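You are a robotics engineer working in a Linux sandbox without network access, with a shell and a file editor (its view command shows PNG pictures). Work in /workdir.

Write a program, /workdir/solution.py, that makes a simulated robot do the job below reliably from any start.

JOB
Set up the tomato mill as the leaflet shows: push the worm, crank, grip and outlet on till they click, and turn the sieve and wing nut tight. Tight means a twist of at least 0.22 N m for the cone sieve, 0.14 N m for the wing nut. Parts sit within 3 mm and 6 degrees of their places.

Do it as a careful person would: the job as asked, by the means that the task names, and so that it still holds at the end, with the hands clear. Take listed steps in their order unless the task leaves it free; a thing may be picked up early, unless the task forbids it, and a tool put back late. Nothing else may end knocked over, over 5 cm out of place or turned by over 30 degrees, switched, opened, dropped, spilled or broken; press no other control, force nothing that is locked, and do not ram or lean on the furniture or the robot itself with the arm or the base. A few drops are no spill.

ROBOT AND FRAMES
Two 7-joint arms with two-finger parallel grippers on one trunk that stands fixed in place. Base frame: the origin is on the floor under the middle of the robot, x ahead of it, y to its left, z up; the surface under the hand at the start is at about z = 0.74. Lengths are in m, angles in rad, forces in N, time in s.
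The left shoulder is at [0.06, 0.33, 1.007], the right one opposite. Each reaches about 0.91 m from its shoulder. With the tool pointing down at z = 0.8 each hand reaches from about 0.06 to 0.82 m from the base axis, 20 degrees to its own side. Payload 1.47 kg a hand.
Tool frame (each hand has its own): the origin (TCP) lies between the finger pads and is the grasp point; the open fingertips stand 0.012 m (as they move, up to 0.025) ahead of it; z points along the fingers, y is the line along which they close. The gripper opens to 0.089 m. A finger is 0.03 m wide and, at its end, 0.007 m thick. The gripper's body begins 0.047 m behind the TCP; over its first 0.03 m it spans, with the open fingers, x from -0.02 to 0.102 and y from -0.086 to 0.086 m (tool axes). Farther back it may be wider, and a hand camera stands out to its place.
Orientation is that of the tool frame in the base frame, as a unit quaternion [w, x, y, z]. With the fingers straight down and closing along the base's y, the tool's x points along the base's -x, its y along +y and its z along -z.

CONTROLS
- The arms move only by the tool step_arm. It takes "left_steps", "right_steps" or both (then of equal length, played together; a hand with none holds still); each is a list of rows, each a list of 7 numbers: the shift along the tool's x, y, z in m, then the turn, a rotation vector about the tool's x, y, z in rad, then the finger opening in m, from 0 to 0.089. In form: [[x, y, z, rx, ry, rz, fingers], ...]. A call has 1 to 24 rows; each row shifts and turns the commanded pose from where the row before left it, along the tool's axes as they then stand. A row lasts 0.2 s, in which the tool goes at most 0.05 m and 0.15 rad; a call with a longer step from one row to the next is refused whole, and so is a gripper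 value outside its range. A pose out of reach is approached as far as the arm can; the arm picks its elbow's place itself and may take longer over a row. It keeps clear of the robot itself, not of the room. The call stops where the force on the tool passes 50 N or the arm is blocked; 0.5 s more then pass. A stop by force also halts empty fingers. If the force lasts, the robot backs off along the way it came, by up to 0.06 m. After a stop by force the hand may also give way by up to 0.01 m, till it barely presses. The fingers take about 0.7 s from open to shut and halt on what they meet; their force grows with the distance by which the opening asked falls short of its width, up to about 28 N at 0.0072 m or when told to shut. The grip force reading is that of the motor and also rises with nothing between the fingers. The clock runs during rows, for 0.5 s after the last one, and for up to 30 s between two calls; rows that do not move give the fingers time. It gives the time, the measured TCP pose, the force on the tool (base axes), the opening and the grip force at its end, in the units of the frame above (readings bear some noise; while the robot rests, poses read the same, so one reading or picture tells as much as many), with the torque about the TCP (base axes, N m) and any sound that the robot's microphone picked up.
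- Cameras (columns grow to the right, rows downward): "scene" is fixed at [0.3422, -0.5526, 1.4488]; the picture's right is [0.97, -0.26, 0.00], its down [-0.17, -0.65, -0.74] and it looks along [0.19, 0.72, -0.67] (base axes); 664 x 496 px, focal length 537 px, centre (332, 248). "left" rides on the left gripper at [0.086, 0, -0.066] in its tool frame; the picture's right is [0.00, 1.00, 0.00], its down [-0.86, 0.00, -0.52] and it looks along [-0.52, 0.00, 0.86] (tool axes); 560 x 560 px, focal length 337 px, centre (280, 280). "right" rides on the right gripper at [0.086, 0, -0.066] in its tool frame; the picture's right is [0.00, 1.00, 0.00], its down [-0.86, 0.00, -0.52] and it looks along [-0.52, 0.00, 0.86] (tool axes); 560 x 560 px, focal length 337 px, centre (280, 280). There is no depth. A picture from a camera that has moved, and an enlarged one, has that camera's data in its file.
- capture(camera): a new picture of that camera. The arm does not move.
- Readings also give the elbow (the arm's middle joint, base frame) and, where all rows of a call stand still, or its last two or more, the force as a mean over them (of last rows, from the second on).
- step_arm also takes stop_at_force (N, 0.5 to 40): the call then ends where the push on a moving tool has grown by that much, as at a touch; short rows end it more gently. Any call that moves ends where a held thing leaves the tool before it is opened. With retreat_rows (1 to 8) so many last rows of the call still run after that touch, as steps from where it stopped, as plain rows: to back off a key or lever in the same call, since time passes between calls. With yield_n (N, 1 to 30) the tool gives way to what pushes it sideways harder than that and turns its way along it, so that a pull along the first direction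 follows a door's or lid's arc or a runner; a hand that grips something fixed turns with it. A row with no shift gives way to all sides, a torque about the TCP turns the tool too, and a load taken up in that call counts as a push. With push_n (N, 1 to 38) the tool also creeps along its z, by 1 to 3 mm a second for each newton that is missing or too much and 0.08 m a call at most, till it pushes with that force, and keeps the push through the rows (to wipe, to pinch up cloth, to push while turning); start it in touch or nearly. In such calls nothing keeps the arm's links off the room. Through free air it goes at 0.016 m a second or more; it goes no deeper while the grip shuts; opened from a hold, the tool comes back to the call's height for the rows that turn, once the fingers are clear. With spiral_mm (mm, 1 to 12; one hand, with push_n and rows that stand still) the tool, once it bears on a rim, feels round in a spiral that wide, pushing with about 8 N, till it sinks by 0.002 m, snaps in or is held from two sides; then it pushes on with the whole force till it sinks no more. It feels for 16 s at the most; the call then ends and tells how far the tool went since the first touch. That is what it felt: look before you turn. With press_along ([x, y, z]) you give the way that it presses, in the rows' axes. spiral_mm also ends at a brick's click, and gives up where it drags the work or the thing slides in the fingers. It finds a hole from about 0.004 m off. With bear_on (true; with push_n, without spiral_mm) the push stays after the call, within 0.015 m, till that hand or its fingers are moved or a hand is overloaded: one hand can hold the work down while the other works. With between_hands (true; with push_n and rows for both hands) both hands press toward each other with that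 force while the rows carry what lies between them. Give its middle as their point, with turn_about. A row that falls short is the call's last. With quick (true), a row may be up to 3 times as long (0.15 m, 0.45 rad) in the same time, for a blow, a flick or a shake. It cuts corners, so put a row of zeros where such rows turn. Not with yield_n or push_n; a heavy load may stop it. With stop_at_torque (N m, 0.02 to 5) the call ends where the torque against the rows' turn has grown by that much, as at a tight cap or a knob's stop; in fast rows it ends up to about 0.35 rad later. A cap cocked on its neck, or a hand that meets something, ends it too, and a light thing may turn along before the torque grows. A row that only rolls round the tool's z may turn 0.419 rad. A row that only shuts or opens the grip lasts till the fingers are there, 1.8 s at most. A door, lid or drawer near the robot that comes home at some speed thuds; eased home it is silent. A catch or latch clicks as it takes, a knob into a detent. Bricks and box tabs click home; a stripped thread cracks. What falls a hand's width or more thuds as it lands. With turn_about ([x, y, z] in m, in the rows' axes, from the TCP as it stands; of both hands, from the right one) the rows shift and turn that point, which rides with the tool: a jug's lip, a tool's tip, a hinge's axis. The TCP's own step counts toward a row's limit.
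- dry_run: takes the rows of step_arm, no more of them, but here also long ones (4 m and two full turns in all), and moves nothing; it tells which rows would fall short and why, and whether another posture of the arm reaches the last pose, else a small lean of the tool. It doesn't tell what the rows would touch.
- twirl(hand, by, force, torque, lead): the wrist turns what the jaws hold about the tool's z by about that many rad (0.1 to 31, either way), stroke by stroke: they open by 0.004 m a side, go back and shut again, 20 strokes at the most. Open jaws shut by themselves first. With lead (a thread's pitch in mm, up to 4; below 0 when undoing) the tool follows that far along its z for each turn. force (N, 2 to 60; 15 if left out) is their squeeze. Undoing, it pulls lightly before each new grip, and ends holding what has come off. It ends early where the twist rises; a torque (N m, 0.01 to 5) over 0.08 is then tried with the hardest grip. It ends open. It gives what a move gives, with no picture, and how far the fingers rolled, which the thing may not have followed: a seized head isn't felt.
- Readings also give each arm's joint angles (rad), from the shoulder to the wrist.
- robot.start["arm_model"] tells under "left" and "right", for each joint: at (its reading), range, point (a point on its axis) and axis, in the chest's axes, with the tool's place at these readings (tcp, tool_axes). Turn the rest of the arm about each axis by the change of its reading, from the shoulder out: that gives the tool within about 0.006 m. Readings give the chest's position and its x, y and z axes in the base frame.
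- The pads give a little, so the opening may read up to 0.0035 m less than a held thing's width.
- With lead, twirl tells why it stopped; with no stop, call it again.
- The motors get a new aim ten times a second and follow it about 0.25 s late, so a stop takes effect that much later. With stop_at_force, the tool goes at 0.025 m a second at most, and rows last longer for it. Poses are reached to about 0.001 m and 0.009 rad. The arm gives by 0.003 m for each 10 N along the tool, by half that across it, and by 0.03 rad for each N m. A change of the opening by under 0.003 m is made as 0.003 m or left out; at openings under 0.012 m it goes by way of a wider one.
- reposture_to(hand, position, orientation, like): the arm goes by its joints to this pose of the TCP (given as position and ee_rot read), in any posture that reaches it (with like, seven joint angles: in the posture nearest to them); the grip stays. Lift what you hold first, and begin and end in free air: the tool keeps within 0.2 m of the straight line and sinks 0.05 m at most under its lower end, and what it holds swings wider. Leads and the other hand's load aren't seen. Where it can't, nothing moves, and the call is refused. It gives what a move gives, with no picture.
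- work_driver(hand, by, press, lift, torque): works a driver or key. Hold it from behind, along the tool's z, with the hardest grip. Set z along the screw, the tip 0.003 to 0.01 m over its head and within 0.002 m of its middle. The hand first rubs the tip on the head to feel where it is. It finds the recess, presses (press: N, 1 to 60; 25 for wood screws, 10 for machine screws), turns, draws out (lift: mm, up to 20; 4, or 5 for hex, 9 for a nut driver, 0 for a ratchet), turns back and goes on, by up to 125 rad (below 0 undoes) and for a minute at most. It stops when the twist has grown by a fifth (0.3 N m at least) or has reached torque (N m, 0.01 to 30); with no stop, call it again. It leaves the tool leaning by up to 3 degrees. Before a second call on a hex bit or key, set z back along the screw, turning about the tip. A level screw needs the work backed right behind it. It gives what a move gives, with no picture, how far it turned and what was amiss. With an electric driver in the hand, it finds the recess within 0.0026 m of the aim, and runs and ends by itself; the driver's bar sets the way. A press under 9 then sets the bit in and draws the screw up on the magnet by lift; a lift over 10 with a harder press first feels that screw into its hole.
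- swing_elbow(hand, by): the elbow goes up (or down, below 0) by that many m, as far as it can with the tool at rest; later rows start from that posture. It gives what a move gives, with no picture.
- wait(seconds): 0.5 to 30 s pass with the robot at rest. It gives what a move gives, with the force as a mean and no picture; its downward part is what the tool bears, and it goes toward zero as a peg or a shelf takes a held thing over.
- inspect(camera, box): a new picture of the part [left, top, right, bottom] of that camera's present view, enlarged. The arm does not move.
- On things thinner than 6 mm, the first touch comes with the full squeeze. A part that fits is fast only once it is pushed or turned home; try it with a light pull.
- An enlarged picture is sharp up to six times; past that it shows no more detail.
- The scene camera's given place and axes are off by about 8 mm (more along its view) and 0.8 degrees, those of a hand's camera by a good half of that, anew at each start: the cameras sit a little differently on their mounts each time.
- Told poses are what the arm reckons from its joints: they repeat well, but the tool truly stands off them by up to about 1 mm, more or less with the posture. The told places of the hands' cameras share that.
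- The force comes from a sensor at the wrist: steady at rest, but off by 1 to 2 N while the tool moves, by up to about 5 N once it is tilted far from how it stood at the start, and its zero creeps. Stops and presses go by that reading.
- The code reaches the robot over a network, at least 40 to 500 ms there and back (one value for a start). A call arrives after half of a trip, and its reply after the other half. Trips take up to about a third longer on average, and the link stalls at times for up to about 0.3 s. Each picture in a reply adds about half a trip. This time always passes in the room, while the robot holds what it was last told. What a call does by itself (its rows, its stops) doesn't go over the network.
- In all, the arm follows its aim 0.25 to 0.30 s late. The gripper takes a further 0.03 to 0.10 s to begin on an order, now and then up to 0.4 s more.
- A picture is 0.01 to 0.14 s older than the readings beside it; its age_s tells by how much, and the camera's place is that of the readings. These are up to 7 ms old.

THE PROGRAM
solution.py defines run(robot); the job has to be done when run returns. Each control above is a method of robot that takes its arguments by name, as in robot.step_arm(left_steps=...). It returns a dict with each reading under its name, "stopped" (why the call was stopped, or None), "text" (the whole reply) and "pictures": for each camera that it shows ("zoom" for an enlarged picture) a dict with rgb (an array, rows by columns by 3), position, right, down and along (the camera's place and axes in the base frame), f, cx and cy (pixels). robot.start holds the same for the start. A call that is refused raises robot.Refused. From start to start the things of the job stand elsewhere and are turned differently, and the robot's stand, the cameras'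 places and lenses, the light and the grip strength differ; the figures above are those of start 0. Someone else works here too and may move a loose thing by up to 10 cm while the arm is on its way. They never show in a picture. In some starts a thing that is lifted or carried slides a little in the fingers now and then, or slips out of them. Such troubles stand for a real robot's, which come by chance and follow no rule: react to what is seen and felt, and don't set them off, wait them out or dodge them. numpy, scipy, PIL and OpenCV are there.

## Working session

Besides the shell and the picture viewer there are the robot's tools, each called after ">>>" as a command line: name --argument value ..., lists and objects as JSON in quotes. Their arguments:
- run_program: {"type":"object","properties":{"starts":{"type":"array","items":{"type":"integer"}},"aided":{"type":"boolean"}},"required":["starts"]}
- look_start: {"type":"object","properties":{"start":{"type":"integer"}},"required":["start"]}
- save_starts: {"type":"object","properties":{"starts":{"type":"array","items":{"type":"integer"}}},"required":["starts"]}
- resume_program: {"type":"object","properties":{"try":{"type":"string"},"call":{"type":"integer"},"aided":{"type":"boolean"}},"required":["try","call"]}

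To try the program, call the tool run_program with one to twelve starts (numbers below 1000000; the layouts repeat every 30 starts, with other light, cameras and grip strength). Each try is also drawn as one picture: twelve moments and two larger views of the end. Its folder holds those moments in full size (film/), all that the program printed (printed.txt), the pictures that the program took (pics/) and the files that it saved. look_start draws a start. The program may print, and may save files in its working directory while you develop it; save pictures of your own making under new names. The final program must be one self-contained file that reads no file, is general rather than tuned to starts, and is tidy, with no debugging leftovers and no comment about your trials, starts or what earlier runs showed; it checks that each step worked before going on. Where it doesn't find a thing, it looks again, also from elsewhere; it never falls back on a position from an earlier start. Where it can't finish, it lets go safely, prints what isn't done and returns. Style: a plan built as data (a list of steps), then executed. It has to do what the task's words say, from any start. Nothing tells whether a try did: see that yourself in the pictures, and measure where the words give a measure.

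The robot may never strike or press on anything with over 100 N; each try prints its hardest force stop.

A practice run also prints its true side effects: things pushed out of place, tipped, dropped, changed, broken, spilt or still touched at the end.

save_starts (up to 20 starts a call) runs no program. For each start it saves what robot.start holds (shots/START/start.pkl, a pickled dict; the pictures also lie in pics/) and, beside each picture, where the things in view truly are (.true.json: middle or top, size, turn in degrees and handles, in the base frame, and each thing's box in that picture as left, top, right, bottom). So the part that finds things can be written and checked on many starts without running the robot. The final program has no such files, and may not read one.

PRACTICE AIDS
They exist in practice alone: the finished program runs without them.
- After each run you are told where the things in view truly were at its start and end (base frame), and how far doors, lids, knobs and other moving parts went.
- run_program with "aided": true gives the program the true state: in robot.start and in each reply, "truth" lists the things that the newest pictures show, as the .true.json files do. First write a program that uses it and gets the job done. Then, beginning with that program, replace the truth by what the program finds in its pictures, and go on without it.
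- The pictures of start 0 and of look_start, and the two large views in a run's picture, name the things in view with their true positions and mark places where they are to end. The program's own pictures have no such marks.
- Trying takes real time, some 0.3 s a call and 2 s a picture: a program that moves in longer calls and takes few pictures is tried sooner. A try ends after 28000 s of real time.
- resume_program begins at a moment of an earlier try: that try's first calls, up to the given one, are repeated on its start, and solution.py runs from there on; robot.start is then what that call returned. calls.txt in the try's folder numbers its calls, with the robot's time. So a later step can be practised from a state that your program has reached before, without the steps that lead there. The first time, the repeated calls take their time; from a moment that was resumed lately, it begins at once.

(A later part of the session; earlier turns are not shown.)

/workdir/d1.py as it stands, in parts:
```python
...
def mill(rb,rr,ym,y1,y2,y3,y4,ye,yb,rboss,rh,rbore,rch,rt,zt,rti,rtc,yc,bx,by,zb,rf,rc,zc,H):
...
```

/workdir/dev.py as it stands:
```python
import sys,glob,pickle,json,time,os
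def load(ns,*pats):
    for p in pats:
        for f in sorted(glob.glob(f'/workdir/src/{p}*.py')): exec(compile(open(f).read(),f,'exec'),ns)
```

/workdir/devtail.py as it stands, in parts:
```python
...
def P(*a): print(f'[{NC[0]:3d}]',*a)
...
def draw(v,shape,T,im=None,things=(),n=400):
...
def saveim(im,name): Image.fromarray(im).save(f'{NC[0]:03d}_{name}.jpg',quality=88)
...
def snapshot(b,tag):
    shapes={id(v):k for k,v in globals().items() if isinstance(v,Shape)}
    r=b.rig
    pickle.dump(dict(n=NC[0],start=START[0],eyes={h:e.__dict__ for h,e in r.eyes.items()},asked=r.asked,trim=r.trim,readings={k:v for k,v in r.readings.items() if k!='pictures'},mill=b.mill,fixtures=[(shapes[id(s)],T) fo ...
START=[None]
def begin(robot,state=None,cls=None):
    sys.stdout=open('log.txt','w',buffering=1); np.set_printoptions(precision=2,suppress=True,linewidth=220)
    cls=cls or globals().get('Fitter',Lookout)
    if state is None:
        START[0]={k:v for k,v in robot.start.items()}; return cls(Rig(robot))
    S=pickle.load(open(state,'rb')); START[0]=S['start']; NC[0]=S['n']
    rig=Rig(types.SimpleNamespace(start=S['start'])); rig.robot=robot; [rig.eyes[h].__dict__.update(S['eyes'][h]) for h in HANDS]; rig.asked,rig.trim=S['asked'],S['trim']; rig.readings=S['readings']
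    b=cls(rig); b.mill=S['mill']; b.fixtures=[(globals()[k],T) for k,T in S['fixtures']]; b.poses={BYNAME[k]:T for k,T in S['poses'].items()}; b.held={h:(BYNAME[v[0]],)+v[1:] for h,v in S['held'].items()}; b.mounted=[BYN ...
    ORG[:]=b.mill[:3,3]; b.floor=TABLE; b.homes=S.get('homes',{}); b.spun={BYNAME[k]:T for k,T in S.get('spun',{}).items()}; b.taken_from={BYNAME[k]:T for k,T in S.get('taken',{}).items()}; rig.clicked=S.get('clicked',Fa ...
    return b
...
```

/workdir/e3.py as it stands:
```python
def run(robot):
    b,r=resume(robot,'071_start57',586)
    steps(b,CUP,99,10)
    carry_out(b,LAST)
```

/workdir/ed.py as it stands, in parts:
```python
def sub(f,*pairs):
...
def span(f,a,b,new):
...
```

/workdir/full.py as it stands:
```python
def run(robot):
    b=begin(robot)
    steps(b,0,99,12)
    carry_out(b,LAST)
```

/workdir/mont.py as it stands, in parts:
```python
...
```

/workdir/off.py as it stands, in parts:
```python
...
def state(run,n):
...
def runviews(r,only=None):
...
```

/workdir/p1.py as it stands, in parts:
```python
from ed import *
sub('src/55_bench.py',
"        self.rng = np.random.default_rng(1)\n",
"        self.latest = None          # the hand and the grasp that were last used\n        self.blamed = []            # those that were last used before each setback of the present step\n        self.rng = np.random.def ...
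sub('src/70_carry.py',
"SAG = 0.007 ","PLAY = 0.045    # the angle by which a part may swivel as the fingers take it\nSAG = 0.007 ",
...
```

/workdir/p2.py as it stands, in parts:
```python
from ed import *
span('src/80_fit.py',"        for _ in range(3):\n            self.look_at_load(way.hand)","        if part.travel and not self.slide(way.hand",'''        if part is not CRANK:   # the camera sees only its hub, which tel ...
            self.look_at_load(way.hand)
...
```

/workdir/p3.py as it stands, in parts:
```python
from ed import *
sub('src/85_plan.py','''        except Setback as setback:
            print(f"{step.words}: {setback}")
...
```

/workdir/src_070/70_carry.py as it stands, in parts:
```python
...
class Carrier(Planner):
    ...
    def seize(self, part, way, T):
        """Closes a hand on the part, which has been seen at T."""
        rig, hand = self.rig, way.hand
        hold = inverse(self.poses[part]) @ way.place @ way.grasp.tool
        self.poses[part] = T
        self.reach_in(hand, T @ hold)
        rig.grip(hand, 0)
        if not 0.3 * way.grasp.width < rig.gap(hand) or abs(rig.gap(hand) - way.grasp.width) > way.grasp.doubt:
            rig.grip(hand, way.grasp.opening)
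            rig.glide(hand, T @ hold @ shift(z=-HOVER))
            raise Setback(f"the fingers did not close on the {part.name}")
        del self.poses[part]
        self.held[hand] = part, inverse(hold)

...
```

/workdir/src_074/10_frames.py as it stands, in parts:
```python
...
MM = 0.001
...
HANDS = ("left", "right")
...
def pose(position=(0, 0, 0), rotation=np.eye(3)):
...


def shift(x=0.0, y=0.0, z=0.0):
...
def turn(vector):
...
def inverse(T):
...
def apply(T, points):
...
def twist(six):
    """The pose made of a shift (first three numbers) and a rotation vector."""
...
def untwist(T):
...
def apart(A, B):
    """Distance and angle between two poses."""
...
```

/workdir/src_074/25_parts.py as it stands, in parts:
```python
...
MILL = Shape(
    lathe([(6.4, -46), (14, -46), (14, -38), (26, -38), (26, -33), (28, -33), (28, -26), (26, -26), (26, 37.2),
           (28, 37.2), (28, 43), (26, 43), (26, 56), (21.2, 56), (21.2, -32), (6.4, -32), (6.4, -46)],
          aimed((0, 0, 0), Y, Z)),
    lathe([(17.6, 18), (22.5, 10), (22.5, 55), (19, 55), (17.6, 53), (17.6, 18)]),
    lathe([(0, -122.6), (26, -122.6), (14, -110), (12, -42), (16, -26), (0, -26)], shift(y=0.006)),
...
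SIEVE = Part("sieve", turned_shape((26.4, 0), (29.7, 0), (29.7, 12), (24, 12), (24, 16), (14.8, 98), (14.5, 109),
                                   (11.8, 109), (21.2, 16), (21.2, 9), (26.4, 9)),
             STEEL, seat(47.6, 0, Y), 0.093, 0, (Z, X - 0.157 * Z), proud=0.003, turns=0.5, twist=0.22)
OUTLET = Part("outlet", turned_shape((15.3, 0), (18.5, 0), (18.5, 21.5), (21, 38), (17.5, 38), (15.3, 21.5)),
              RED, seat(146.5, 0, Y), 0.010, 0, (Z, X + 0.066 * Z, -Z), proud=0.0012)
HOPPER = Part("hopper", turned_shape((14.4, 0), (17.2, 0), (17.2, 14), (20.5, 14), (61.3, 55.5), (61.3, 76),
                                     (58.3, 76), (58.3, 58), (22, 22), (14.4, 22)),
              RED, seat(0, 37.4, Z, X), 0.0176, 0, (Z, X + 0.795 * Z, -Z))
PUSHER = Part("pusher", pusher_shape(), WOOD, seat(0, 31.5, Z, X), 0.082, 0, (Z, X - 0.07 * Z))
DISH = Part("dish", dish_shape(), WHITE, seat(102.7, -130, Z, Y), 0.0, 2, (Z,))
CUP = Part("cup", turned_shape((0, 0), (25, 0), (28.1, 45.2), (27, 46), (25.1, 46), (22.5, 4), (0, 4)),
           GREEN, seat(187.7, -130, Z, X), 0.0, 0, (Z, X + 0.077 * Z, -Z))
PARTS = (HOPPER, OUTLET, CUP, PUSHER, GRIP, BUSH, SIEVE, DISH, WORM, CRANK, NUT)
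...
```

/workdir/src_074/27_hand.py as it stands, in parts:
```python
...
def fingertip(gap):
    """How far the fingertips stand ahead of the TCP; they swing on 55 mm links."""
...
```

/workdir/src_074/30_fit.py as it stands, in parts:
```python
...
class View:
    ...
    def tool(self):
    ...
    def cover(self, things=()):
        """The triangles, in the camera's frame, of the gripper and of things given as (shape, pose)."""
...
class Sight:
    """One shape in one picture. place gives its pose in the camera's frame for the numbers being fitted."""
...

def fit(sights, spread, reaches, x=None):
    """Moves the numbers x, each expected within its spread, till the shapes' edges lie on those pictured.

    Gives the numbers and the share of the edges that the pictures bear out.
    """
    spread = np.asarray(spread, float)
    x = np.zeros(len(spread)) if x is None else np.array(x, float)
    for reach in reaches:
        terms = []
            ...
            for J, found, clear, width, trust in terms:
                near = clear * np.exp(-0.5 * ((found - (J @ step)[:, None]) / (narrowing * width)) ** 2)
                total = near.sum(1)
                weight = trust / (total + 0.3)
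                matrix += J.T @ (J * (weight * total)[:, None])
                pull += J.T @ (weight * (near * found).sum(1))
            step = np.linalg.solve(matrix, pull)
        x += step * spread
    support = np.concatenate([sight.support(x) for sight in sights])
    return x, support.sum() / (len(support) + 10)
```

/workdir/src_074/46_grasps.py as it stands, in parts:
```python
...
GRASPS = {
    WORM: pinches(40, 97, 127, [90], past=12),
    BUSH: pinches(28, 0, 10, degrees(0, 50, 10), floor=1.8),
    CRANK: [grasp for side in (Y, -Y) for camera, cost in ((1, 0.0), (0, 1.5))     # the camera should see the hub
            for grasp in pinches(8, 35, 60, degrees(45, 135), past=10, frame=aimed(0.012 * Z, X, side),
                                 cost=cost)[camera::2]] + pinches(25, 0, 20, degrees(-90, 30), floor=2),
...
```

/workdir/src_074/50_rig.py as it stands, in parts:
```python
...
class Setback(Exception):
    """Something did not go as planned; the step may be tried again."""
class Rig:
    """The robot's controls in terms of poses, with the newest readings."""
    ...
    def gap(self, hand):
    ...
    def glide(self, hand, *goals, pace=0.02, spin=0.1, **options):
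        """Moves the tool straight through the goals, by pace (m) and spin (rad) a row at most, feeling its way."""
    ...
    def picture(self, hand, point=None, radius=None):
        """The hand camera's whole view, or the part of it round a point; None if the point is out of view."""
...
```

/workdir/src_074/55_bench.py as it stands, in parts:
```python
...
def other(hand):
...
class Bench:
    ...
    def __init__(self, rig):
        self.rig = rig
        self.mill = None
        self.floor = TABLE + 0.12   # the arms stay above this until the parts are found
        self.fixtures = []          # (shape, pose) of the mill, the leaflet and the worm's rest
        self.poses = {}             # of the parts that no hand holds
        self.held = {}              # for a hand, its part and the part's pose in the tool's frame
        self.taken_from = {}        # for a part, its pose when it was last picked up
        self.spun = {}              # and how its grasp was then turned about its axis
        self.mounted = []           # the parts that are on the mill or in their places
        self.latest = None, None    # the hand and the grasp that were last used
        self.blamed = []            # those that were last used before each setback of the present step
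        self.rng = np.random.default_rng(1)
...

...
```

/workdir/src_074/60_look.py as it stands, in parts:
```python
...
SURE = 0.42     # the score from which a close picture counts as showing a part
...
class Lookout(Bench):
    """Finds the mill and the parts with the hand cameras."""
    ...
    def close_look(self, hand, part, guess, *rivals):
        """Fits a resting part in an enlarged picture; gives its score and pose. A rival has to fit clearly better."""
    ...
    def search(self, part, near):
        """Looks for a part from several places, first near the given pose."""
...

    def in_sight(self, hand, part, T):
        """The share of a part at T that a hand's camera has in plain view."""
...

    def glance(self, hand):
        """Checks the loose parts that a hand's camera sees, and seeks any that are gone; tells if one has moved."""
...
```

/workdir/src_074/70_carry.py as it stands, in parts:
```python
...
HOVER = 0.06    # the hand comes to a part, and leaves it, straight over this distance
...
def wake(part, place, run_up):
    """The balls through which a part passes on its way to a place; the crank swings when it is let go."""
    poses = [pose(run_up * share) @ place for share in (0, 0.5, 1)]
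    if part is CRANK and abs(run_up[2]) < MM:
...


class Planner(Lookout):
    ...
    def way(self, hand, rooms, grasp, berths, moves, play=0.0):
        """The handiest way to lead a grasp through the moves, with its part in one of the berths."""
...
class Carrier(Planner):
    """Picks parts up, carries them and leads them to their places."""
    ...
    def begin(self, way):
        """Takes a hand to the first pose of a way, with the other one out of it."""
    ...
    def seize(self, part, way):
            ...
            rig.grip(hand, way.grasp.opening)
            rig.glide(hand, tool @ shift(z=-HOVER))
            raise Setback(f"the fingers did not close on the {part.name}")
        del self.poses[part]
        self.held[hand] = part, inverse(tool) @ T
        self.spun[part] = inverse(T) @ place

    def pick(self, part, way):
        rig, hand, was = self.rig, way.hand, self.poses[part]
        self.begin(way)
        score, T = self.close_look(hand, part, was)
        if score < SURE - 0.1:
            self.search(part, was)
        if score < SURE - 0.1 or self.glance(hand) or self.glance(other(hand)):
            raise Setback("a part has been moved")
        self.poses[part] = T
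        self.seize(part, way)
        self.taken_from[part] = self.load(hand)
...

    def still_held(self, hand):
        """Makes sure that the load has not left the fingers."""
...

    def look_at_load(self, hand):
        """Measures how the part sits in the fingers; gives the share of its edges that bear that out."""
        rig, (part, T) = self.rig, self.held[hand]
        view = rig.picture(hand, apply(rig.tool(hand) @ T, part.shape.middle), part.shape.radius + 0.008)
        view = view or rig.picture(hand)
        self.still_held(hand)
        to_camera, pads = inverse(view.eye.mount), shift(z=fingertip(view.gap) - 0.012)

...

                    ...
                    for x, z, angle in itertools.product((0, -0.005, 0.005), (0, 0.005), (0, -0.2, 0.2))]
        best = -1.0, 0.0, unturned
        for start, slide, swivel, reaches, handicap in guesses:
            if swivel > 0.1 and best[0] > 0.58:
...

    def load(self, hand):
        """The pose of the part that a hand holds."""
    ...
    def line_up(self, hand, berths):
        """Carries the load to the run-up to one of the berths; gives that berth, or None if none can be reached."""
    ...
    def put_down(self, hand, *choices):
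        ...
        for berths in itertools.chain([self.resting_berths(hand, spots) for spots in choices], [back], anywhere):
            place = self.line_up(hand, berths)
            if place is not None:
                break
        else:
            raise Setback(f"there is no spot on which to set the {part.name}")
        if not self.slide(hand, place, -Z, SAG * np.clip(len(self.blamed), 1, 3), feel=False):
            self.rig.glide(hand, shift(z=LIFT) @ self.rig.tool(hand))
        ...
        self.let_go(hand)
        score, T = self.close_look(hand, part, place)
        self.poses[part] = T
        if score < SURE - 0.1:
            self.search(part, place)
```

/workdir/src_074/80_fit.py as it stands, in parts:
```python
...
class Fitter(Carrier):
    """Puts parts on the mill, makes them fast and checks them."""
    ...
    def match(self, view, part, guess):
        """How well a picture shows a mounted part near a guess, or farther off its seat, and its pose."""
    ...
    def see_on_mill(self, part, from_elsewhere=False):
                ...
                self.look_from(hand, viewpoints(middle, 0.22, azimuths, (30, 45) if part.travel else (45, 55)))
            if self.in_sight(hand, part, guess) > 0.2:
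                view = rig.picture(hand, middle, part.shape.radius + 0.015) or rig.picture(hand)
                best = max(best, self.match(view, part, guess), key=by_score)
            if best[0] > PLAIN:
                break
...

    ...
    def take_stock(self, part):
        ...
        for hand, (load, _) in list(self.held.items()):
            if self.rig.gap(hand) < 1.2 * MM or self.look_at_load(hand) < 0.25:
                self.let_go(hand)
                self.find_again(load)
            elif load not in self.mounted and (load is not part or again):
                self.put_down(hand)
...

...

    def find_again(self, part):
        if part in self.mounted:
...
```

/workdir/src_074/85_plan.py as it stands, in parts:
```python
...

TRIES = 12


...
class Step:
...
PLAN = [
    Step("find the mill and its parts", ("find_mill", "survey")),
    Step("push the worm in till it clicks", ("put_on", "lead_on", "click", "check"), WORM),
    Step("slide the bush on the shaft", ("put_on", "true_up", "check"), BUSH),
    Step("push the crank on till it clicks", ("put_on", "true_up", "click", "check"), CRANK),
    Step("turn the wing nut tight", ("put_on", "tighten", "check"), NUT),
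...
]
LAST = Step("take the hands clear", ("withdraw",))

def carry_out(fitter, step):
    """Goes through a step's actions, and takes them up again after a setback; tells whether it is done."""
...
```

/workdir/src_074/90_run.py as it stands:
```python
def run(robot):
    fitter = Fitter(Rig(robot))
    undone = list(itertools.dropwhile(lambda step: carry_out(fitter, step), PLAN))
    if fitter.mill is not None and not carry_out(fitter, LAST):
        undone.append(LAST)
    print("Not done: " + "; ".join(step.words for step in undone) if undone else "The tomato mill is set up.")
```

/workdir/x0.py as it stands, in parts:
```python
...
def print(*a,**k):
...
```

```bash
cd /workdir; for d in runs/074*; do echo "## $d"; for p in worm sieve outlet hopper; do grep "on mill $p" $d/log.txt | tail -1 | sed 's/.*on mill//;s/\[.*middle//' | tr -d '\n'; done; echo; done; sed -n 75,190p src/32_find.py
```

```text
## runs/074_start65
 worm 0.53 66  [-0.31 24.99  0.1 ] sieve 0.74 145  [ -0.66 101.69  -0.23] outlet 0.93 215  [  0.16 164.9   -0.04] hopper 0.74 219  [ 0.3  -0.66 75.49]
## runs/074_start66
 worm 0.57 55  [-0.14 24.93 -0.11] sieve 0.74 144  [  0.17 102.33   0.59] outlet 0.93 218  [  0.08 165.86   0.11] hopper 0.73 216  [ 0.39 -0.83 75.07]
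## runs/074_start67
 worm 0.47 67  [-0.58 22.69 -0.2 ] sieve 0.72 132  [ -0.16 101.85   0.35] outlet 0.93 216  [ -0.13 164.97  -0.16] hopper 0.69 191  [ 0.19 -0.57 75.26]
## runs/074_start68
 worm 0.50 68  [-0.39 25.1  -0.18] sieve 0.73 144  [ -0.25 101.62   0.09] outlet 0.91 218  [  0.39 164.86  -0.34] hopper 0.74 197  [ 0.9   0.12 74.82]
## runs/074_start69
 worm 0.56 64  [-0.8  24.96  0.36] sieve 0.73 133  [ -0.68 101.78   0.56] outlet 0.93 215  [  0.21 164.99  -0.5 ] hopper 0.74 190  [ 0.75  0.91 75.02]
## runs/074_start70
 worm 0.54 78  [ 0.06 24.89 -1.51] sieve 0.75 144  [  0.04 101.74   0.17] outlet 0.93 215  [ -0.14 165.05  -0.25] hopper 0.73 190  [ 0.74 -0.1  75.21]
## runs/074_start71
 worm 0.56 66  [-0.22 25.05 -0.45] sieve 0.75 145  [ -0.47 102.14   0.22] outlet 0.92 216  [  0.2  165.31  -0.14] hopper 0.77 217  [ 0.23  0.6  75.22]
## runs/074_start86
 worm 0.53 55  [-0.55 25.98  0.15] sieve 0.69 131  [ -0.55 101.28  -0.1 ] outlet 0.91 215  [  0.06 165.1    0.01] hopper 0.79 190  [ 0.15 -0.27 75.13]
## runs/074_start87
 worm 0.57 58  [ 0.18 26.17  0.2 ] sieve 0.53 113  [  0.66 101.32   1.27] outlet 0.92 216  [  1.33 165.74   0.09] hopper 0.70 189  [ 1.13  1.79 75.59]
## runs/074_start88
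 worm 0.59 55  [ 0.23 23.93  0.47] sieve 0.79 131  [  0.27 101.1    1.11] outlet 0.93 216  [  0.35 165.22   0.08] hopper 0.77 193  [ 0.3  -0.09 75.15]
        marks = chart.edges.max(0) * (1 if hue is None else cv2.dilate(hue, np.ones((5, 5))))
        width = 2 * int(min(shape.radius, 0.04) * chart.view.f / (chart.view.camera[2, 3] - TABLE)) + 1
        busy.append(cv2.blur(marks, (width, width)).ravel()[chart.pixels(middle, spots)[:, 0]] > 0.04)
    worth = np.flatnonzero(np.any(busy, 0))
    _, patches = np.unique(np.floor(spots[worth] / 0.15), axis=0, return_inverse=True)
    best, which = np.zeros(len(spots)), np.zeros(len(spots), int)
    for patch in np.unique(patches):
        cells = worth[patches == patch]
        centre = spots[cells].mean(0)
        useful = [k for k in range(len(charts)) if busy[k][cells].any()]
        for number, rest in enumerate(rests):
            votes, seen = np.sum([charts[k].votes(shape, shift(*centre) @ rest, spots[cells] - centre, hues[k])
                                  for k in useful], 0)
            score = votes / (seen + 0.6)
            which[cells[score > best[cells]]] = number
            best[cells] = np.maximum(best[cells], score)
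    around = ndimage.maximum_filter(best.reshape(grid.shape[:2]), int(np.clip(shape.radius, 0.02, 0.06) / step)).ravel()
    peaks = np.flatnonzero((best == around) & (best > 0.5 * best.max()))
    return [shift(*spots[k]) @ rests[which[k]] for k in peaks[np.argsort(-best[peaks])][:count]]


def settle(views, shape, T, spread, reaches, things=(), count=400, play=0.4 * MM):
    """The pose near T at which the shape fits the pictures, and the share of its edges that they bear out.

    Each picture's place may be off by play.
    """
    def place(view, k):
        to_camera = inverse(view.camera)
        return lambda x: to_camera @ pose(x[6 + 3 * k:9 + 3 * k]) @ nudged(T, x, shape.middle)

    sights = [Sight(view, shape, place(view, k), view.cover(things), count) for k, view in enumerate(views)]
    x, support = fit(sights, np.r_[spread, np.full(3 * len(views), play)], reaches)
    return nudged(T, x, shape.middle), support


def calibrate(eyes, views, mill, reaches):
    """Sets both eyes right by pictures of the mill and of their own fingers; gives the mill's pose."""
    def own_numbers(eye, x):
        return x[6 + 9 * eyes.index(eye):][:9]

    def fingers_in(view):
        return lambda x: inverse(view.eye.mount @ twist(own_numbers(view.eye, x)[:6]))

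    def mill_in(view, k):
        to_tool, to_camera = inverse(view.tool), fingers_in(view)
        return lambda x: (to_camera(x) @ to_tool @ pose(x[24 + 3 * k:][:3] - own_numbers(view.eye, x)[6:])
                          @ nudged(mill, x))

    sights = [Sight(view, MILL, mill_in(view, k), view.cover()) for k, view in enumerate(views)]
    own = [Sight(view, fingers(view.gap), fingers_in(view), knuckles(view.gap).front(inverse(view.eye.mount)))
           for view in views]
    spread = MM * np.r_[10, 10, 0.01, 0.01, 0.01, 10, np.tile((4, 4, 8, 10, 10, 10, 0.6, 0.6, 0.6), 2),
                        np.full(3 * len(views), 0.3)]
    x = np.zeros(len(spread))
    for eye in eyes:    # a camera's seat is least certain along its view
        fits = [fit([sight for sight in own if sight.view.eye is eye], spread, (7, 5, 3, 2, 1),
                    depth * MM * own_numbers(eye, np.eye(len(x)))[2]) for depth in (-8, 0, 8, 16, 24)]
        x += max(fits, key=lambda entry: entry[1])[0]
    x, _ = fit(sights + own, spread, reaches, x)
    for eye in eyes:
        eye.mount, eye.offset = eye.mount @ twist(own_numbers(eye, x)[:6]), eye.offset + own_numbers(eye, x)[6:]
    return nudged(mill, x)


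def examine(views, part, guess, things, reaches):
    """Fits a resting part near a guess; gives a score from its edges and colour, and its pose."""
    fits = [settle(views, part.shape, start, freedom(part, start), reaches, things, 600 if part is WORM else 300)
            for start in screwed_on(part, guess)]
    T, support = max(fits, key=lambda entry: entry[1])
    hues = []
    for view in views:
        dots = apply(inverse(view.camera) @ T, part.shape.dots)
        pixels = view.project(dots)
        column, row = pixels[view.shows(pixels) & ~hidden(dots, view.cover(things))].astype(int).T
        hues += list(likeness(view, part.colour)[row, column])
    return support * min(1, 0.3 + 1.4 * sum(hues) / (len(hues) + 1)), T


def candidates(views, part, things, area, usual):
    """Poses at which the pictures seem to show the part, with their scores, the best first."""
    guesses = sweep([Chart(view, things) for view in views], part.shape, rests_of(part, usual), area, part.colour)
    return sorted((examine(views, part, guess, things, (5, 3, 2)) for guess in guesses), key=lambda entry: -entry[0])


def screwed_on(part, T):
    """Poses that look much like T: the worm's flights fit again when it is screwed along."""
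    if part is not WORM:
        return [T]
    return [T @ shift(z=0.02 * turns) @ turn(Z * 2 * np.pi * turns) for turns in np.linspace(-1, 1, 9)]


def end_for_end(part, T):
    """The poses with its ends swapped that a resting part may have instead of T."""
    if part is WORM:    # turned over about a crest, its flights fit again
        return [T @ shift(z=0.204) @ turn(X * np.pi)]
    if abs(T[2, 2]) < 0.2 and part.sides != 1:
        return [nudged(T, np.r_[0, 0, 0, np.pi * Z], part.shape.middle)]
    if abs(T[2, 2]) > 0.99 and np.array_equal(part.ups[-1], -Z):
        return [nudged(T, np.r_[0, 0, 0, np.pi * X], part.shape.middle)]
    return []


def freedom(part, T):
    """How far a resting part may be from where it seems to be, in each of six ways."""
    if abs(T[2, 2]) > 0.999:
        return 0.005, 0.005, 0.0003, 1e-4, 1e-4, 0.2 if part.sides else 1e-4
    lean = {WORM: 0.03, CRANK: 0.002}.get(part, 0.05) + 0.2 * np.abs(T[:2, 2]) * (part is NUT)
    return 0.005, 0.005, 0.002 if part is WORM else 0.0007, *lean, 0.2
```

```bash
cd /workdir && cat ed.py && cat off.py && cat > p60.py <<'E'
from ed import *
sub('src/55_bench.py','''        self.mounted = []           # the parts that are on the mill or in their places
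''','''        self.gripped = {}           # and what the fingers then read
        self.mounted = []           # the parts that are on the mill or in their places
        self.doubtful = []          # those of them that the last look over the mill did not show there
''')
sub('src/60_look.py','''    def in_sight(self, hand, part, T):''','''    def confirm(self, hand, part, guess):
        """Measures a resting part where it should be, or else seeks it; tells whether it was there."""
        score, self.poses[part] = self.close_look(hand, part, guess)
        if score < SURE - 0.1:
            self.search(part, guess)
        return score >= SURE - 0.1

    def take_bearings(self, hand):
        """Sets an arm's standing error right for its present posture, by a picture of the mill's spout."""
        view, things = self.rig.picture(hand), self.things()
        to_camera = inverse(view.camera)
        sights = [Sight(view, shape, lambda x, T=T: to_camera @ pose(-x) @ T,
                        view.cover(thing for thing in things if thing[0] is not shape))
                  for shape, T in things if shape in (MILL, SIEVE.shape, OUTLET.shape)]
        error, support = fit(sights, np.full(3, MM), (3, 2, 1, 0.6))
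        if support > SURE:
            view.eye.offset = view.eye.offset + error

    def in_sight(self, hand, part, T):''')
sub('src/70_carry.py','''            rig.glide(hand, tool @ shift(z=-HOVER))
            raise Setback(f"the fingers did not close on the {part.name}")''','''            rig.glide(hand, tool @ shift(z=-HOVER))
            if part not in self.mounted:
                self.confirm(hand, part, T)
            raise Setback(f"the fingers did not close on the {part.name}")''',
'''        self.spun[part] = inverse(T) @ place
''','''        self.spun[part], self.gripped[part] = inverse(T) @ place, rig.gap(hand)
''',
'''        rig, hand, was = self.rig, way.hand, self.poses[part]
        self.begin(way)
        score, T = self.close_look(hand, part, was)
        if score < SURE - 0.1:
            self.search(part, was)
        if score < SURE - 0.1 or self.glance(hand) or self.glance(other(hand)):
            raise Setback("a part has been moved")
        self.poses[part] = T
''','''        rig, hand = self.rig, way.hand
        self.begin(way)
        if not self.confirm(hand, part, self.poses[part]) or self.glance(hand) or self.glance(other(hand)):
            raise Setback("a part has been moved")
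''',
'''        score, T = self.close_look(hand, part, place)
        self.poses[part] = T
        if score < SURE - 0.1:
            self.search(part, place)
''','''        self.confirm(hand, part, place)
''',
'''    def look_at_load(self, hand):''','''    def slid_far(self, hand):
        """Whether the fingers have come to hold a much thinner place of their load."""
        return self.rig.gap(hand) < self.gripped[self.held[hand][0]] - 0.004

    def look_at_load(self, hand):''',
'''        view = rig.picture(hand, apply(rig.tool(hand) @ T, part.shape.middle), part.shape.radius + 0.008)
        view = view or rig.picture(hand)
        self.still_held(hand)
''','''        radius = part.shape.radius + (0.06 if self.slid_far(hand) else 0.008)
        view = rig.picture(hand, apply(rig.tool(hand) @ T, part.shape.middle), radius) or rig.picture(hand)
        self.still_held(hand)
''',
'''        best = -1.0, 0.0, unturned
''','''        if self.slid_far(hand):
            guesses += [((*apply(turn(Y * angle), -T[:3, 2] * slip), 0, angle, 0), 0.03, 0.3, (5, 3, 2, 1, 0.6), 0.06)
                        for slip, angle in itertools.product(np.arange(0.01, 0.075, 0.01), (0, -0.25, 0.25))]
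        best = -1.0, 0.0, unturned
''',
'SAG * np.clip(len(self.blamed), 1, 3)','SAG * np.clip(len(self.blamed), 1, 8)')
sub('src/80_fit.py','''            place = self.line_up(hand, berths)
            if place is None:
                break
            outside''','''            place = None if self.slid_far(hand) else self.line_up(hand, berths)
            if place is None:
                break
            outside''',
'''            if self.rig.gap(hand) < 1.2 * MM or self.look_at_load(hand) < 0.25:
''','''            lost = self.rig.gap(hand) < 1.2 * MM
            unseen = lost or self.look_at_load(hand) < 0.3
            if lost or unseen and load in self.mounted:
''','(load is not part or again):','(load is not part or again or unseen):',
'''            if self.in_sight(hand, part, guess) > 0.2:
''','''            if self.in_sight(hand, part, guess) > 0.2:
                if not part.travel:
                    self.take_bearings(hand)
''',
'''    def find_again(self, part):''','''    def look_over(self):
        """Looks from where the hands wait whether the parts that nothing holds fast are still in their places."""
        def shown(hand, part):
            T = self.poses[part]
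            view = self.rig.picture(hand, apply(T, part.shape.middle), part.shape.radius + 0.015)
            score, seen = self.match(view, part, T) if view else (0.0, T)
            return score > SURE and apart(seen, T)[0] < 0.005

        self.doubtful = [part for part in (HOPPER, PUSHER, CUP, DISH) if not any(shown(hand, part) for hand in HANDS)]

    def find_again(self, part):''')
sub('src/85_plan.py','LAST = Step("take the hands clear", ("withdraw",))','LAST = Step("take the hands clear and look the mill over", ("withdraw", "look_over"))',
'TRIES = 12\n','TRIES = 12     # for a step\nROUNDS = 3     # for setting right what the last look shows to be amiss\n')
sub('src/80_fit.py','for part in (HOPPER, PUSHER, CUP, DISH) if not any(shown(hand, part) for hand in HANDS)]','''for part in (HOPPER, PUSHER, CUP, DISH)
                         if part in self.mounted and not any(shown(hand, part) for hand in HANDS)]''')
open('src/90_run.py','w').write('''def run(robot):
    fitter, steps = Fitter(Rig(robot)), PLAN
    for _ in range(ROUNDS):
        undone = list(itertools.dropwhile(lambda step: carry_out(fitter, step), steps))
        if fitter.mill is not None and not carry_out(fitter, LAST):
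            undone.append(LAST)
        steps = [step for step in PLAN if step.part in fitter.doubtful and step not in undone]
        if undone or not steps:
            break
    left = "; ".join(step.words for step in steps + undone)
    print(f"Not done: {left}" if left else "The tomato mill is set up.")
''')
E
PYTHONPATH=. python p60.py && grep -n "dataclass" -A1 src/25_parts.py src/20_shapes.py | head; cat x1.py
```

```text
def sub(f,*pairs):
    f='/workdir/'+f; s=open(f).read()
    for a,b in zip(pairs[::2],pairs[1::2]):
        assert s.count(a)==1,(f,s.count(a),a)
        s=s.replace(a,b)
    open(f,'w').write(s)
def span(f,a,b,new):
    f='/workdir/'+f; s=open(f).read(); i=s.index(a); j=s.index(b,i+1) if b else len(s)
    open(f,'w').write(s[:i]+new+s[j:])
import os; os.environ['OMP_NUM_THREADS']='1'
from dev import *
load(globals(),'[0-8]')
exec(open('/workdir/devtail.py').read()); exec(open('/workdir/x0.py').read())
from mont import marr
def state(run,n):
    so=sys.stdout; cwd=os.getcwd(); os.chdir('/tmp'); b=begin(None,glob.glob(f'/workdir/runs/{run}*/state_{n}.pkl')[0]); sys.stdout=so; os.chdir(cwd); return b
def pic(f):
    d=json.load(open(f[:-4]+'.json')); d['rgb']=np.array(Image.open(f).convert('RGB')); return d
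Eye.told_mount=CAMERA
def mkeye(d):
    e=Eye.__new__(Eye); e.__dict__.update(d); return e
def runviews(r,only=None):
    d=sorted(glob.glob(f'/workdir/runs/{r}*'))[-1]; fs=[f for f in sorted(glob.glob(d+'/pics/*.png'),key=lambda f:int(os.path.basename(f).split('_')[0])) if '/000_' not in f]
    M=pickle.load(open(d+'/meta.pkl','rb')); fs=fs[-len(M):]
    return {m['n']:View(pic(f),mkeye(m['eye']),m['gap']) for m,f in zip(M,fs) if m and (only is None or m['n'] in only)}
src/25_parts.py:71:@dataclass(eq=False)
src/25_parts.py-72-class Part:
# deliberate drops, to practise the recovery
DROP=[]; FLAG=[None]; BB=[None]; RNG=[None]
_route=route
def route(arm,room,start,goal,balls,laden,rng):
    path=_route(arm,room,start,goal,balls,laden,rng); b=BB[0]
    hand=next(h for h in HANDS if b.rig.arms[h] is arm)
    if path is None or not laden or b.held[hand][0] not in DROP: return path
    DROP.remove(b.held[hand][0]); FLAG[0]=hand
    q=np.concatenate([[start],path]); s=np.r_[0,np.cumsum(np.abs(np.diff(q,axis=0)).max(1))]; u=min(RNG[0].uniform(0.1,1.3),0.999)*s[-1]
    return np.array([*q[1:][s[1:]<u],[np.interp(u,s,c) for c in q.T]])
_rest=Rig.rest
def _rest2(self):
    hand,FLAG[0]=FLAG[0],None
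    if hand in BB[0].held:
        p=BB[0].held[hand][0]; P('TESTDROP',p.name,(apply(BB[0].load(hand),p.shape.middle)-ORG)*1000)
        self.grip(hand,self.gap(hand)+0.005); self.grip(hand,0); raise Setback('test drop of the '+p.name)
    _rest(self)
Rig.rest=_rest2
_se=Fitter.search
def _se2(self,part,near=None):
    _se(self,part,near); T=self.poses[part]; P('FOUND',part.name,np.round((apply(T,part.shape.middle)-ORG)*1000),'up',T[2,:3])
Fitter.search=_se2
def run(robot):
    b=BB[0]=begin(robot); RNG[0]=np.random.default_rng(int(time.time()*1000)%100000)
    DROP.extend([BUSH,NUT,GRIP,GRIP]*2)
    steps(b,0,GRIP,8)
    carry_out(b,LAST)
NDROP=4
```

```bash
cd /workdir && cat > p61.py <<'E'
from ed import *
sub('devtail.py',"clicked=r.clicked),open","gripped={p.name:g for p,g in b.gripped.items()},clicked=r.clicked),open",
"rig.clicked=S.get('clicked',False)","rig.clicked=S.get('clicked',False); b.gripped={p:S.get('gripped',{}).get(p.name,0) for p in PARTS}")
open('devtail.py','a').write('''
_tb=Lookout.take_bearings
def _tb2(self,h):
    o=self.rig.eyes[h].offset; _tb(self,h); P('bearings',h,(self.rig.eyes[h].offset-o)*1000,'offset',self.rig.eyes[h].offset*1000)
Lookout.take_bearings=_tb2
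_ma=Fitter.match
def _ma2(self,v,part,g):
    s,T=_ma(self,v,part,g)
    if sys._getframe(1).f_code.co_name=='shown': P('look over',part.name,'%.2f'%s,(T-g)[:3,3]*1000); saveim(draw(v,part.shape,T,things=self.things(part)),'over_'+part.name)
    return s,T
Fitter.match=_ma2
''')
open('full.py','w').write('''_co=carry_out
def carry_out(b,st):
    P('=====',st.words); ok=_co(b,st)
    if b.mill is not None: ORG[:]=b.mill[:3,3]
    snapshot(b,(st.part.name if st.part else st.words[:4])+(' done' if ok else ' FAILED')); return ok
_run=run
def run(robot):
    sys.stdout=open('log.txt','w',buffering=1); np.set_printoptions(precision=2,suppress=True,linewidth=220)
    START[0]=dict(robot.start); _run(robot)
''')
E
PYTHONPATH=. python p61.py; cat > t52.py <<'E'
from off import *
np.set_printoptions(precision=2,suppress=True,linewidth=200)
ims=[]
for run,n,calls,g in (('071_start57',372,(373,378,383,397,400,415),0.0446),('074_start66',400,(356,364,388,401,409),0.044)):
    b=state(run,n); b.gripped[SIEVE]=g; V=runviews(run,calls)
    if '66' in run: b.held['left']=SIEVE,inverse(GRASPS[SIEVE][0].tool) if apart(inverse(GRASPS[SIEVE][0].tool),b.held['left'][1])[0]<apart(inverse(GRASPS[SIEVE][1].tool),b.held['left'][1])[0] else inverse(GRASPS[SIEVE][1].tool)
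    for c in calls:
        v=V[c]; r=b.rig; r.picture=lambda *a,v=v:v; r.tool=lambda h,v=v:v.tool; r.gap=lambda h,v=v:v.gap
        T0=b.held['left'][1]; t=time.time(); s=Carrier.__dict__['look_at_load'].__globals__['_ll'](b,'left'); T=b.held['left'][1]
        print(run,c,'%.2f'%s,untwist(T@inverse(T0))*np.repeat((1000,57.3),3),'%.1fs'%(time.time()-t)); ims.append(draw(v,SIEVE.shape,v.tool@T))
for k,im in enumerate(ims): Image.fromarray(im).save(f'/tmp/s{k:02d}.png')
E
rm -f /tmp/s??.png; python t52.py; python mont.py /tmp/m.png 4 0.6 /tmp/s??.png
```

```text
071_start57 373 0.40 [-35.01   1.04  42.2   -1.73  14.25  -1.88] 3.7s
071_start57 378 0.45 [-4.07 -0.38  5.6  -1.25  1.97 -0.84] 2.8s
071_start57 383 0.43 [ 0.3   0.08  0.17  0.08 -0.46  0.02] 2.8s
071_start57 397 0.27 [ 9.55  0.36 12.98  0.01  5.75 -0.06] 2.8s
071_start57 400 0.21 [-0.23  0.1   0.64 -0.    0.08  0.14] 2.9s
071_start57 415 0.20 [-0.07  0.01 -0.26  0.03 -0.87  0.07] 2.4s
074_start66 356 0.30 [-14.17   0.54   0.97   0.45  -3.23   0.51] 2.6s
074_start66 364 0.35 [-0.58 -0.21 -0.28 -0.01 -0.55  0.26] 2.9s
074_start66 388 0.37 [-6.97 -0.11  1.61 -0.77 -2.14 -1.06] 2.8s
074_start66 401 0.40 [-20.28  -0.66  11.94  -0.01   2.11   1.37] 2.8s
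074_start66 409 0.45 [-10.36  -0.1    8.63  -0.43  10.23  -0.47] 2.8s
```

View /tmp/m.png

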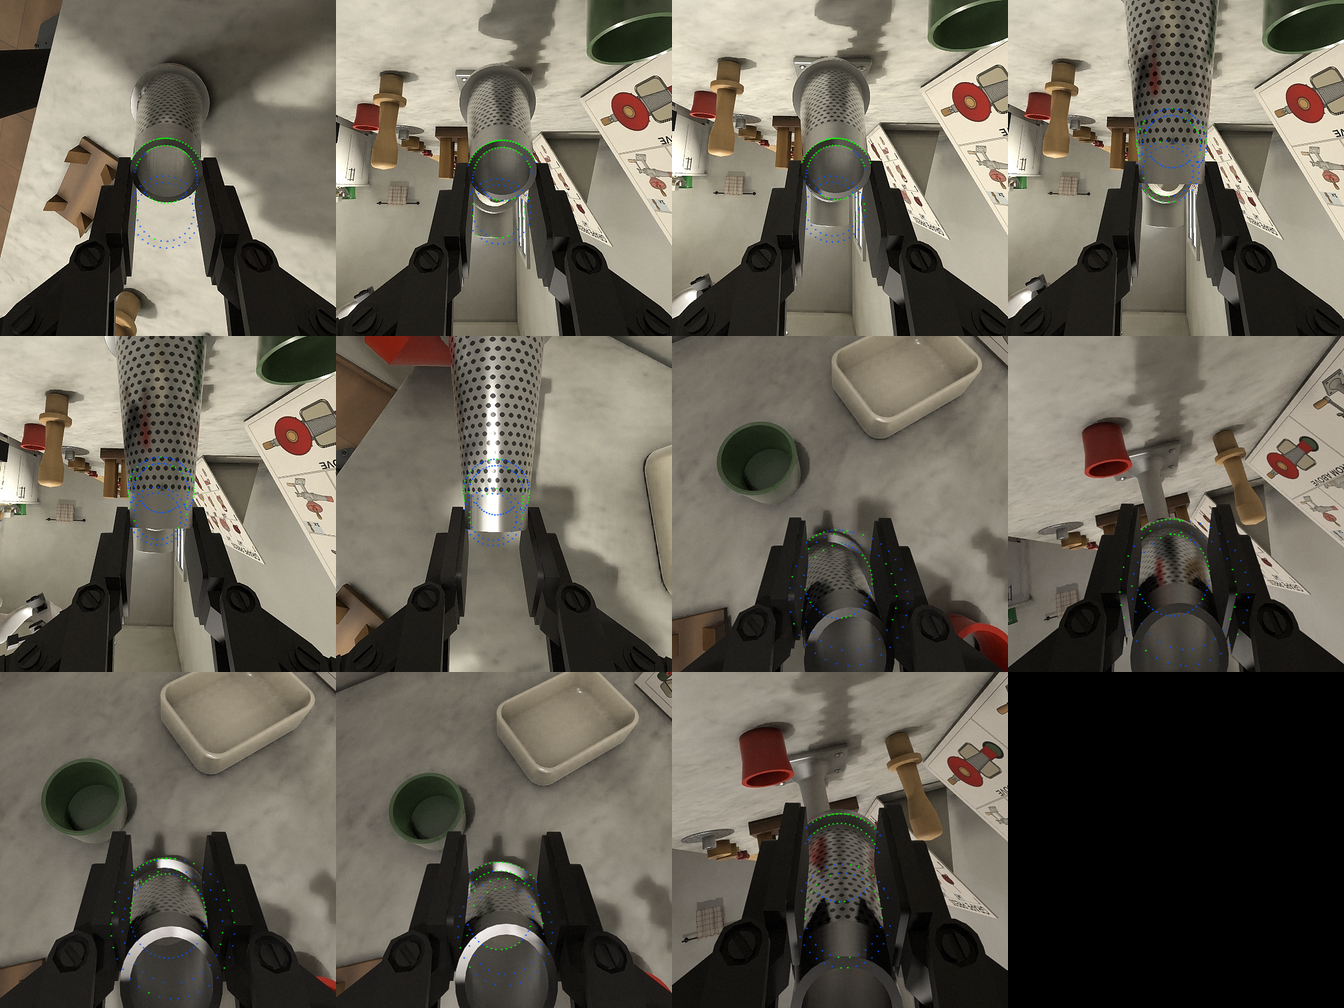

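```bash
cd /workdir && cat > p62.py <<'E'
from ed import *
span('src/70_carry.py','''        if self.slid_far(hand):
            guesses +=''','''        best = -1.0, 0.0, unturned''','''        if self.slid_far(hand):
            grid = [(*apply(turn(Y * angle), np.cross(T[:3, 2], Y) * across - T[:3, 2] * along), 0, angle, 0)
                    for along in np.arange(0, 0.075, 0.008) for across in np.arange(-0.018, 0.02, 0.006)
                    for angle in np.arange(-1.2, 1.25, 0.12)]
            rough = replace(sight, count=120)
            grid.sort(key=lambda x: -share(rough.support(np.array(x), 1.5 * MM)))
            guesses += [(x, 0.04, 0.6, (5, 3, 2, 1, 0.6), 0.06 - 0.3 * abs(x[4])) for x in grid[:25]]
''')
sub('src/30_fit.py','''    support = np.concatenate([sight.support(x) for sight in sights])
    return x, support.sum() / (len(support) + 10)
''','''    return x, share(np.concatenate([sight.support(x) for sight in sights]))
''','''def fit(sights,''','''def share(support):
    """The share of edge points that are borne out; a few points count for less."""
    return support.sum() / (len(support) + 10)


def fit(sights,''')
sub('src/70_carry.py','pose(run_up * share) @ place for share in (0, 0.5, 1)','pose(run_up * fraction) @ place for fraction in (0, 0.5, 1)')
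E
PYTHONPATH=. python p62.py; grep -n "share\b" src/*.py | grep -v '"""' ; rm -f /tmp/s??.png; python t52.py; python mont.py /tmp/m.png 4 0.6 /tmp/s??.png
```

```text
src/20_shapes.py:113:    share = first[..., 0] * second[..., 1] - first[..., 1] * second[..., 0]
src/20_shapes.py:114:    inside = (share > 0).all(1) | (share < 0).all(1)
src/20_shapes.py:115:    point, face, share = point[inside], face[inside], share[inside]
src/20_shapes.py:116:    depth = share.sum(1) / (share / triangles[face, :, 2]).sum(1)
src/30_fit.py:118:def share(support):
src/30_fit.py:126:    Gives the numbers and the share of the edges that the pictures bear out.
src/30_fit.py:154:    return x, share(np.concatenate([sight.support(x) for sight in sights]))
src/70_carry.py:346:            grid.sort(key=lambda x: -share(rough.support(np.array(x), 1.5 * MM)))
071_start57 373 0.72 [-1.38  2.53 60.62 -2.98 37.32 -2.45] 6.6s
071_start57 378 0.72 [-0.33  0.98  3.9   3.19  2.85  1.09] 5.3s
071_start57 383 0.73 [-0.33  0.05  0.2   0.07  1.04  0.02] 5.4s
071_start57 397 0.65 [-10.36   0.16  19.6    0.16  53.83   0.18] 6.1s
071_start57 400 0.62 [ 0.07 -0.07 -0.06 -0.07 -0.19  0.  ] 4.8s
071_start57 415 0.61 [-0.96 -0.09 -0.02 -0.44  2.8   0.28] 4.5s
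074_start66 356 0.45 [-40.92   0.01 -10.56  -0.02 -68.69   0.05] 6.8s
074_start66 364 0.56 [  0.1    0.01  12.72   0.34 -27.57  -0.32] 5.4s
074_start66 388 0.63 [  6.66  -0.04 -13.68  -0.05 -16.52   0.06] 4.3s
074_start66 401 0.62 [-0.18 -0.05 -1.08  0.01  0.06  0.04] 2.8s
074_start66 409 0.58 [-24.93   0.11  23.08   1.1   38.49  -0.65] 4.0s
```

View /tmp/m.png

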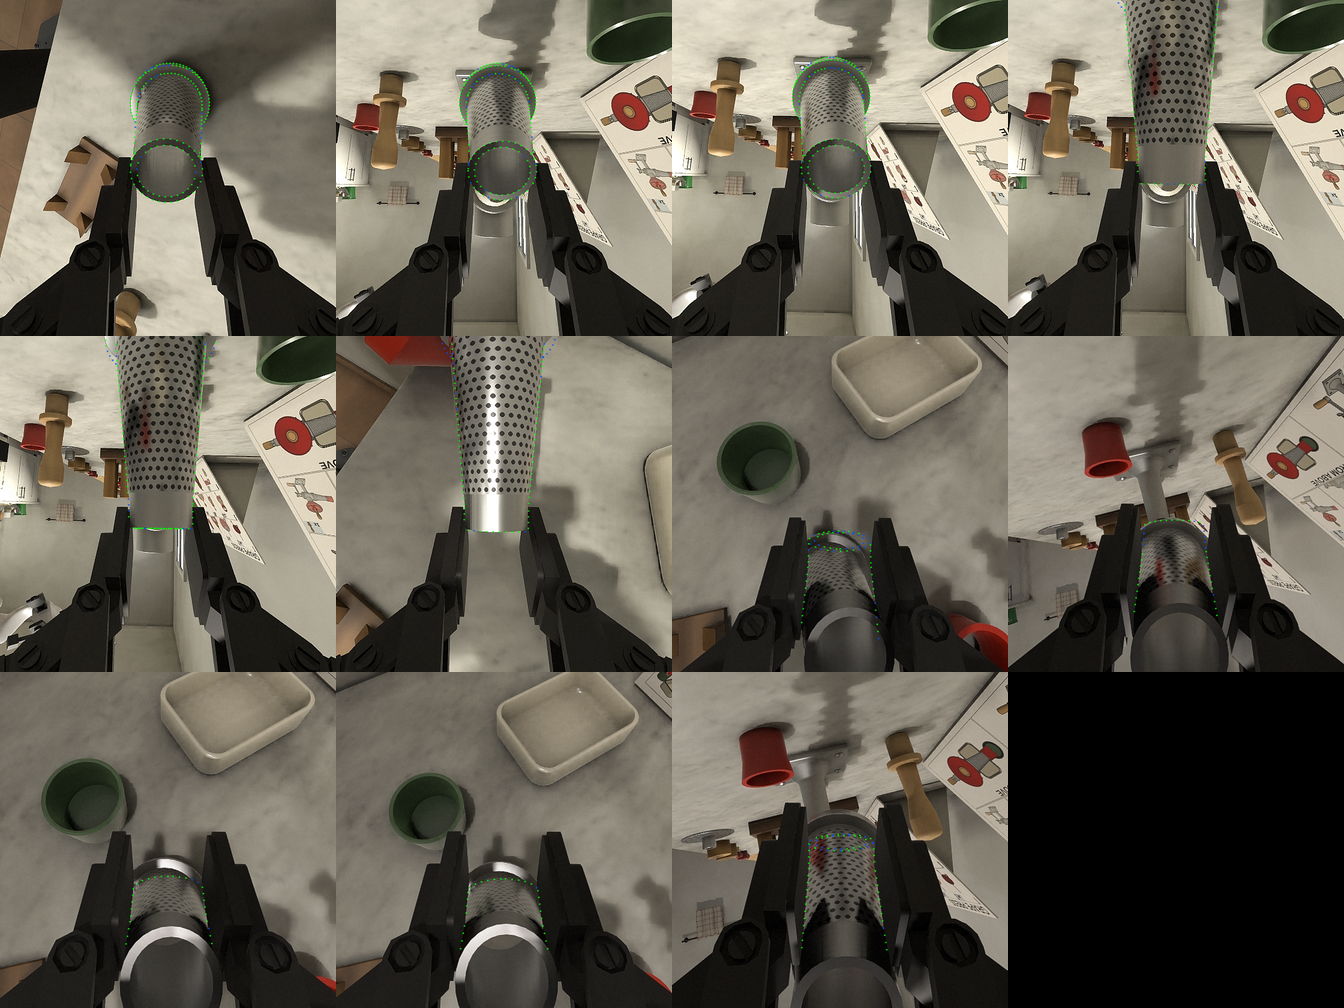

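```bash
cd /workdir && cat > t53.py <<'E'
from off import *
np.set_printoptions(precision=2,suppress=True,linewidth=200)
run='074_start66'; b=state(run,400); V=runviews(run,(356,364,388,401,409)); v=V[356]; ims=[]
T=inverse(v.tool)@b.taken_from[SIEVE]
for c in V:
    v=V[c]; pads=shift(z=fingertip(v.gap)-0.012)
    sl=lambda x:pads@twist(x)@inverse(pads)@T
    s=Sight(v,SIEVE.shape,lambda x:inverse(v.eye.mount)@sl(x),v.cover(b.things()))
    su=s.support(np.zeros(6)); x,sup=fit([s],(0.01,0.0005,0.01,0.02,0.2,0.02),(5,3,2,1,0.6)); print(c,len(su),share(su),x*np.repeat((1000,57.3),3),sup,len(s.support(x)))
    ims+=[draw(v,SIEVE.shape,v.tool@T),draw(v,SIEVE.shape,v.tool@sl(x))]; T=sl(x)
for k,im in enumerate(ims[:6]): Image.fromarray(im).save(f'/tmp/s{k:02d}.png')
E
rm -f /tmp/s??.png; python t53.py; python mont.py /tmp/m.png 3 0.7 /tmp/s??.png
```

```text
356 150 0.14472629302301637 [-13.52  -0.26   8.31   0.53  -0.2    0.71] 0.2351412257494432 164
364 148 0.3093682250917197 [-4.67 -0.3   2.65 -0.33 -1.67 -0.28] 0.32942260070363777 169
388 166 0.19429814691173686 [-7.35  0.09  3.62  0.3  -2.72  0.3 ] 0.2977950393957887 183
401 183 0.14147948491028076 [-5.67 -0.3   3.84  0.05 -1.76  0.31] 0.2733034272473738 177
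409 151 0.23859747801153824 [-13.65  -0.74  10.59  -1.2    0.45  -1.07] 0.3088304082903548 174
```

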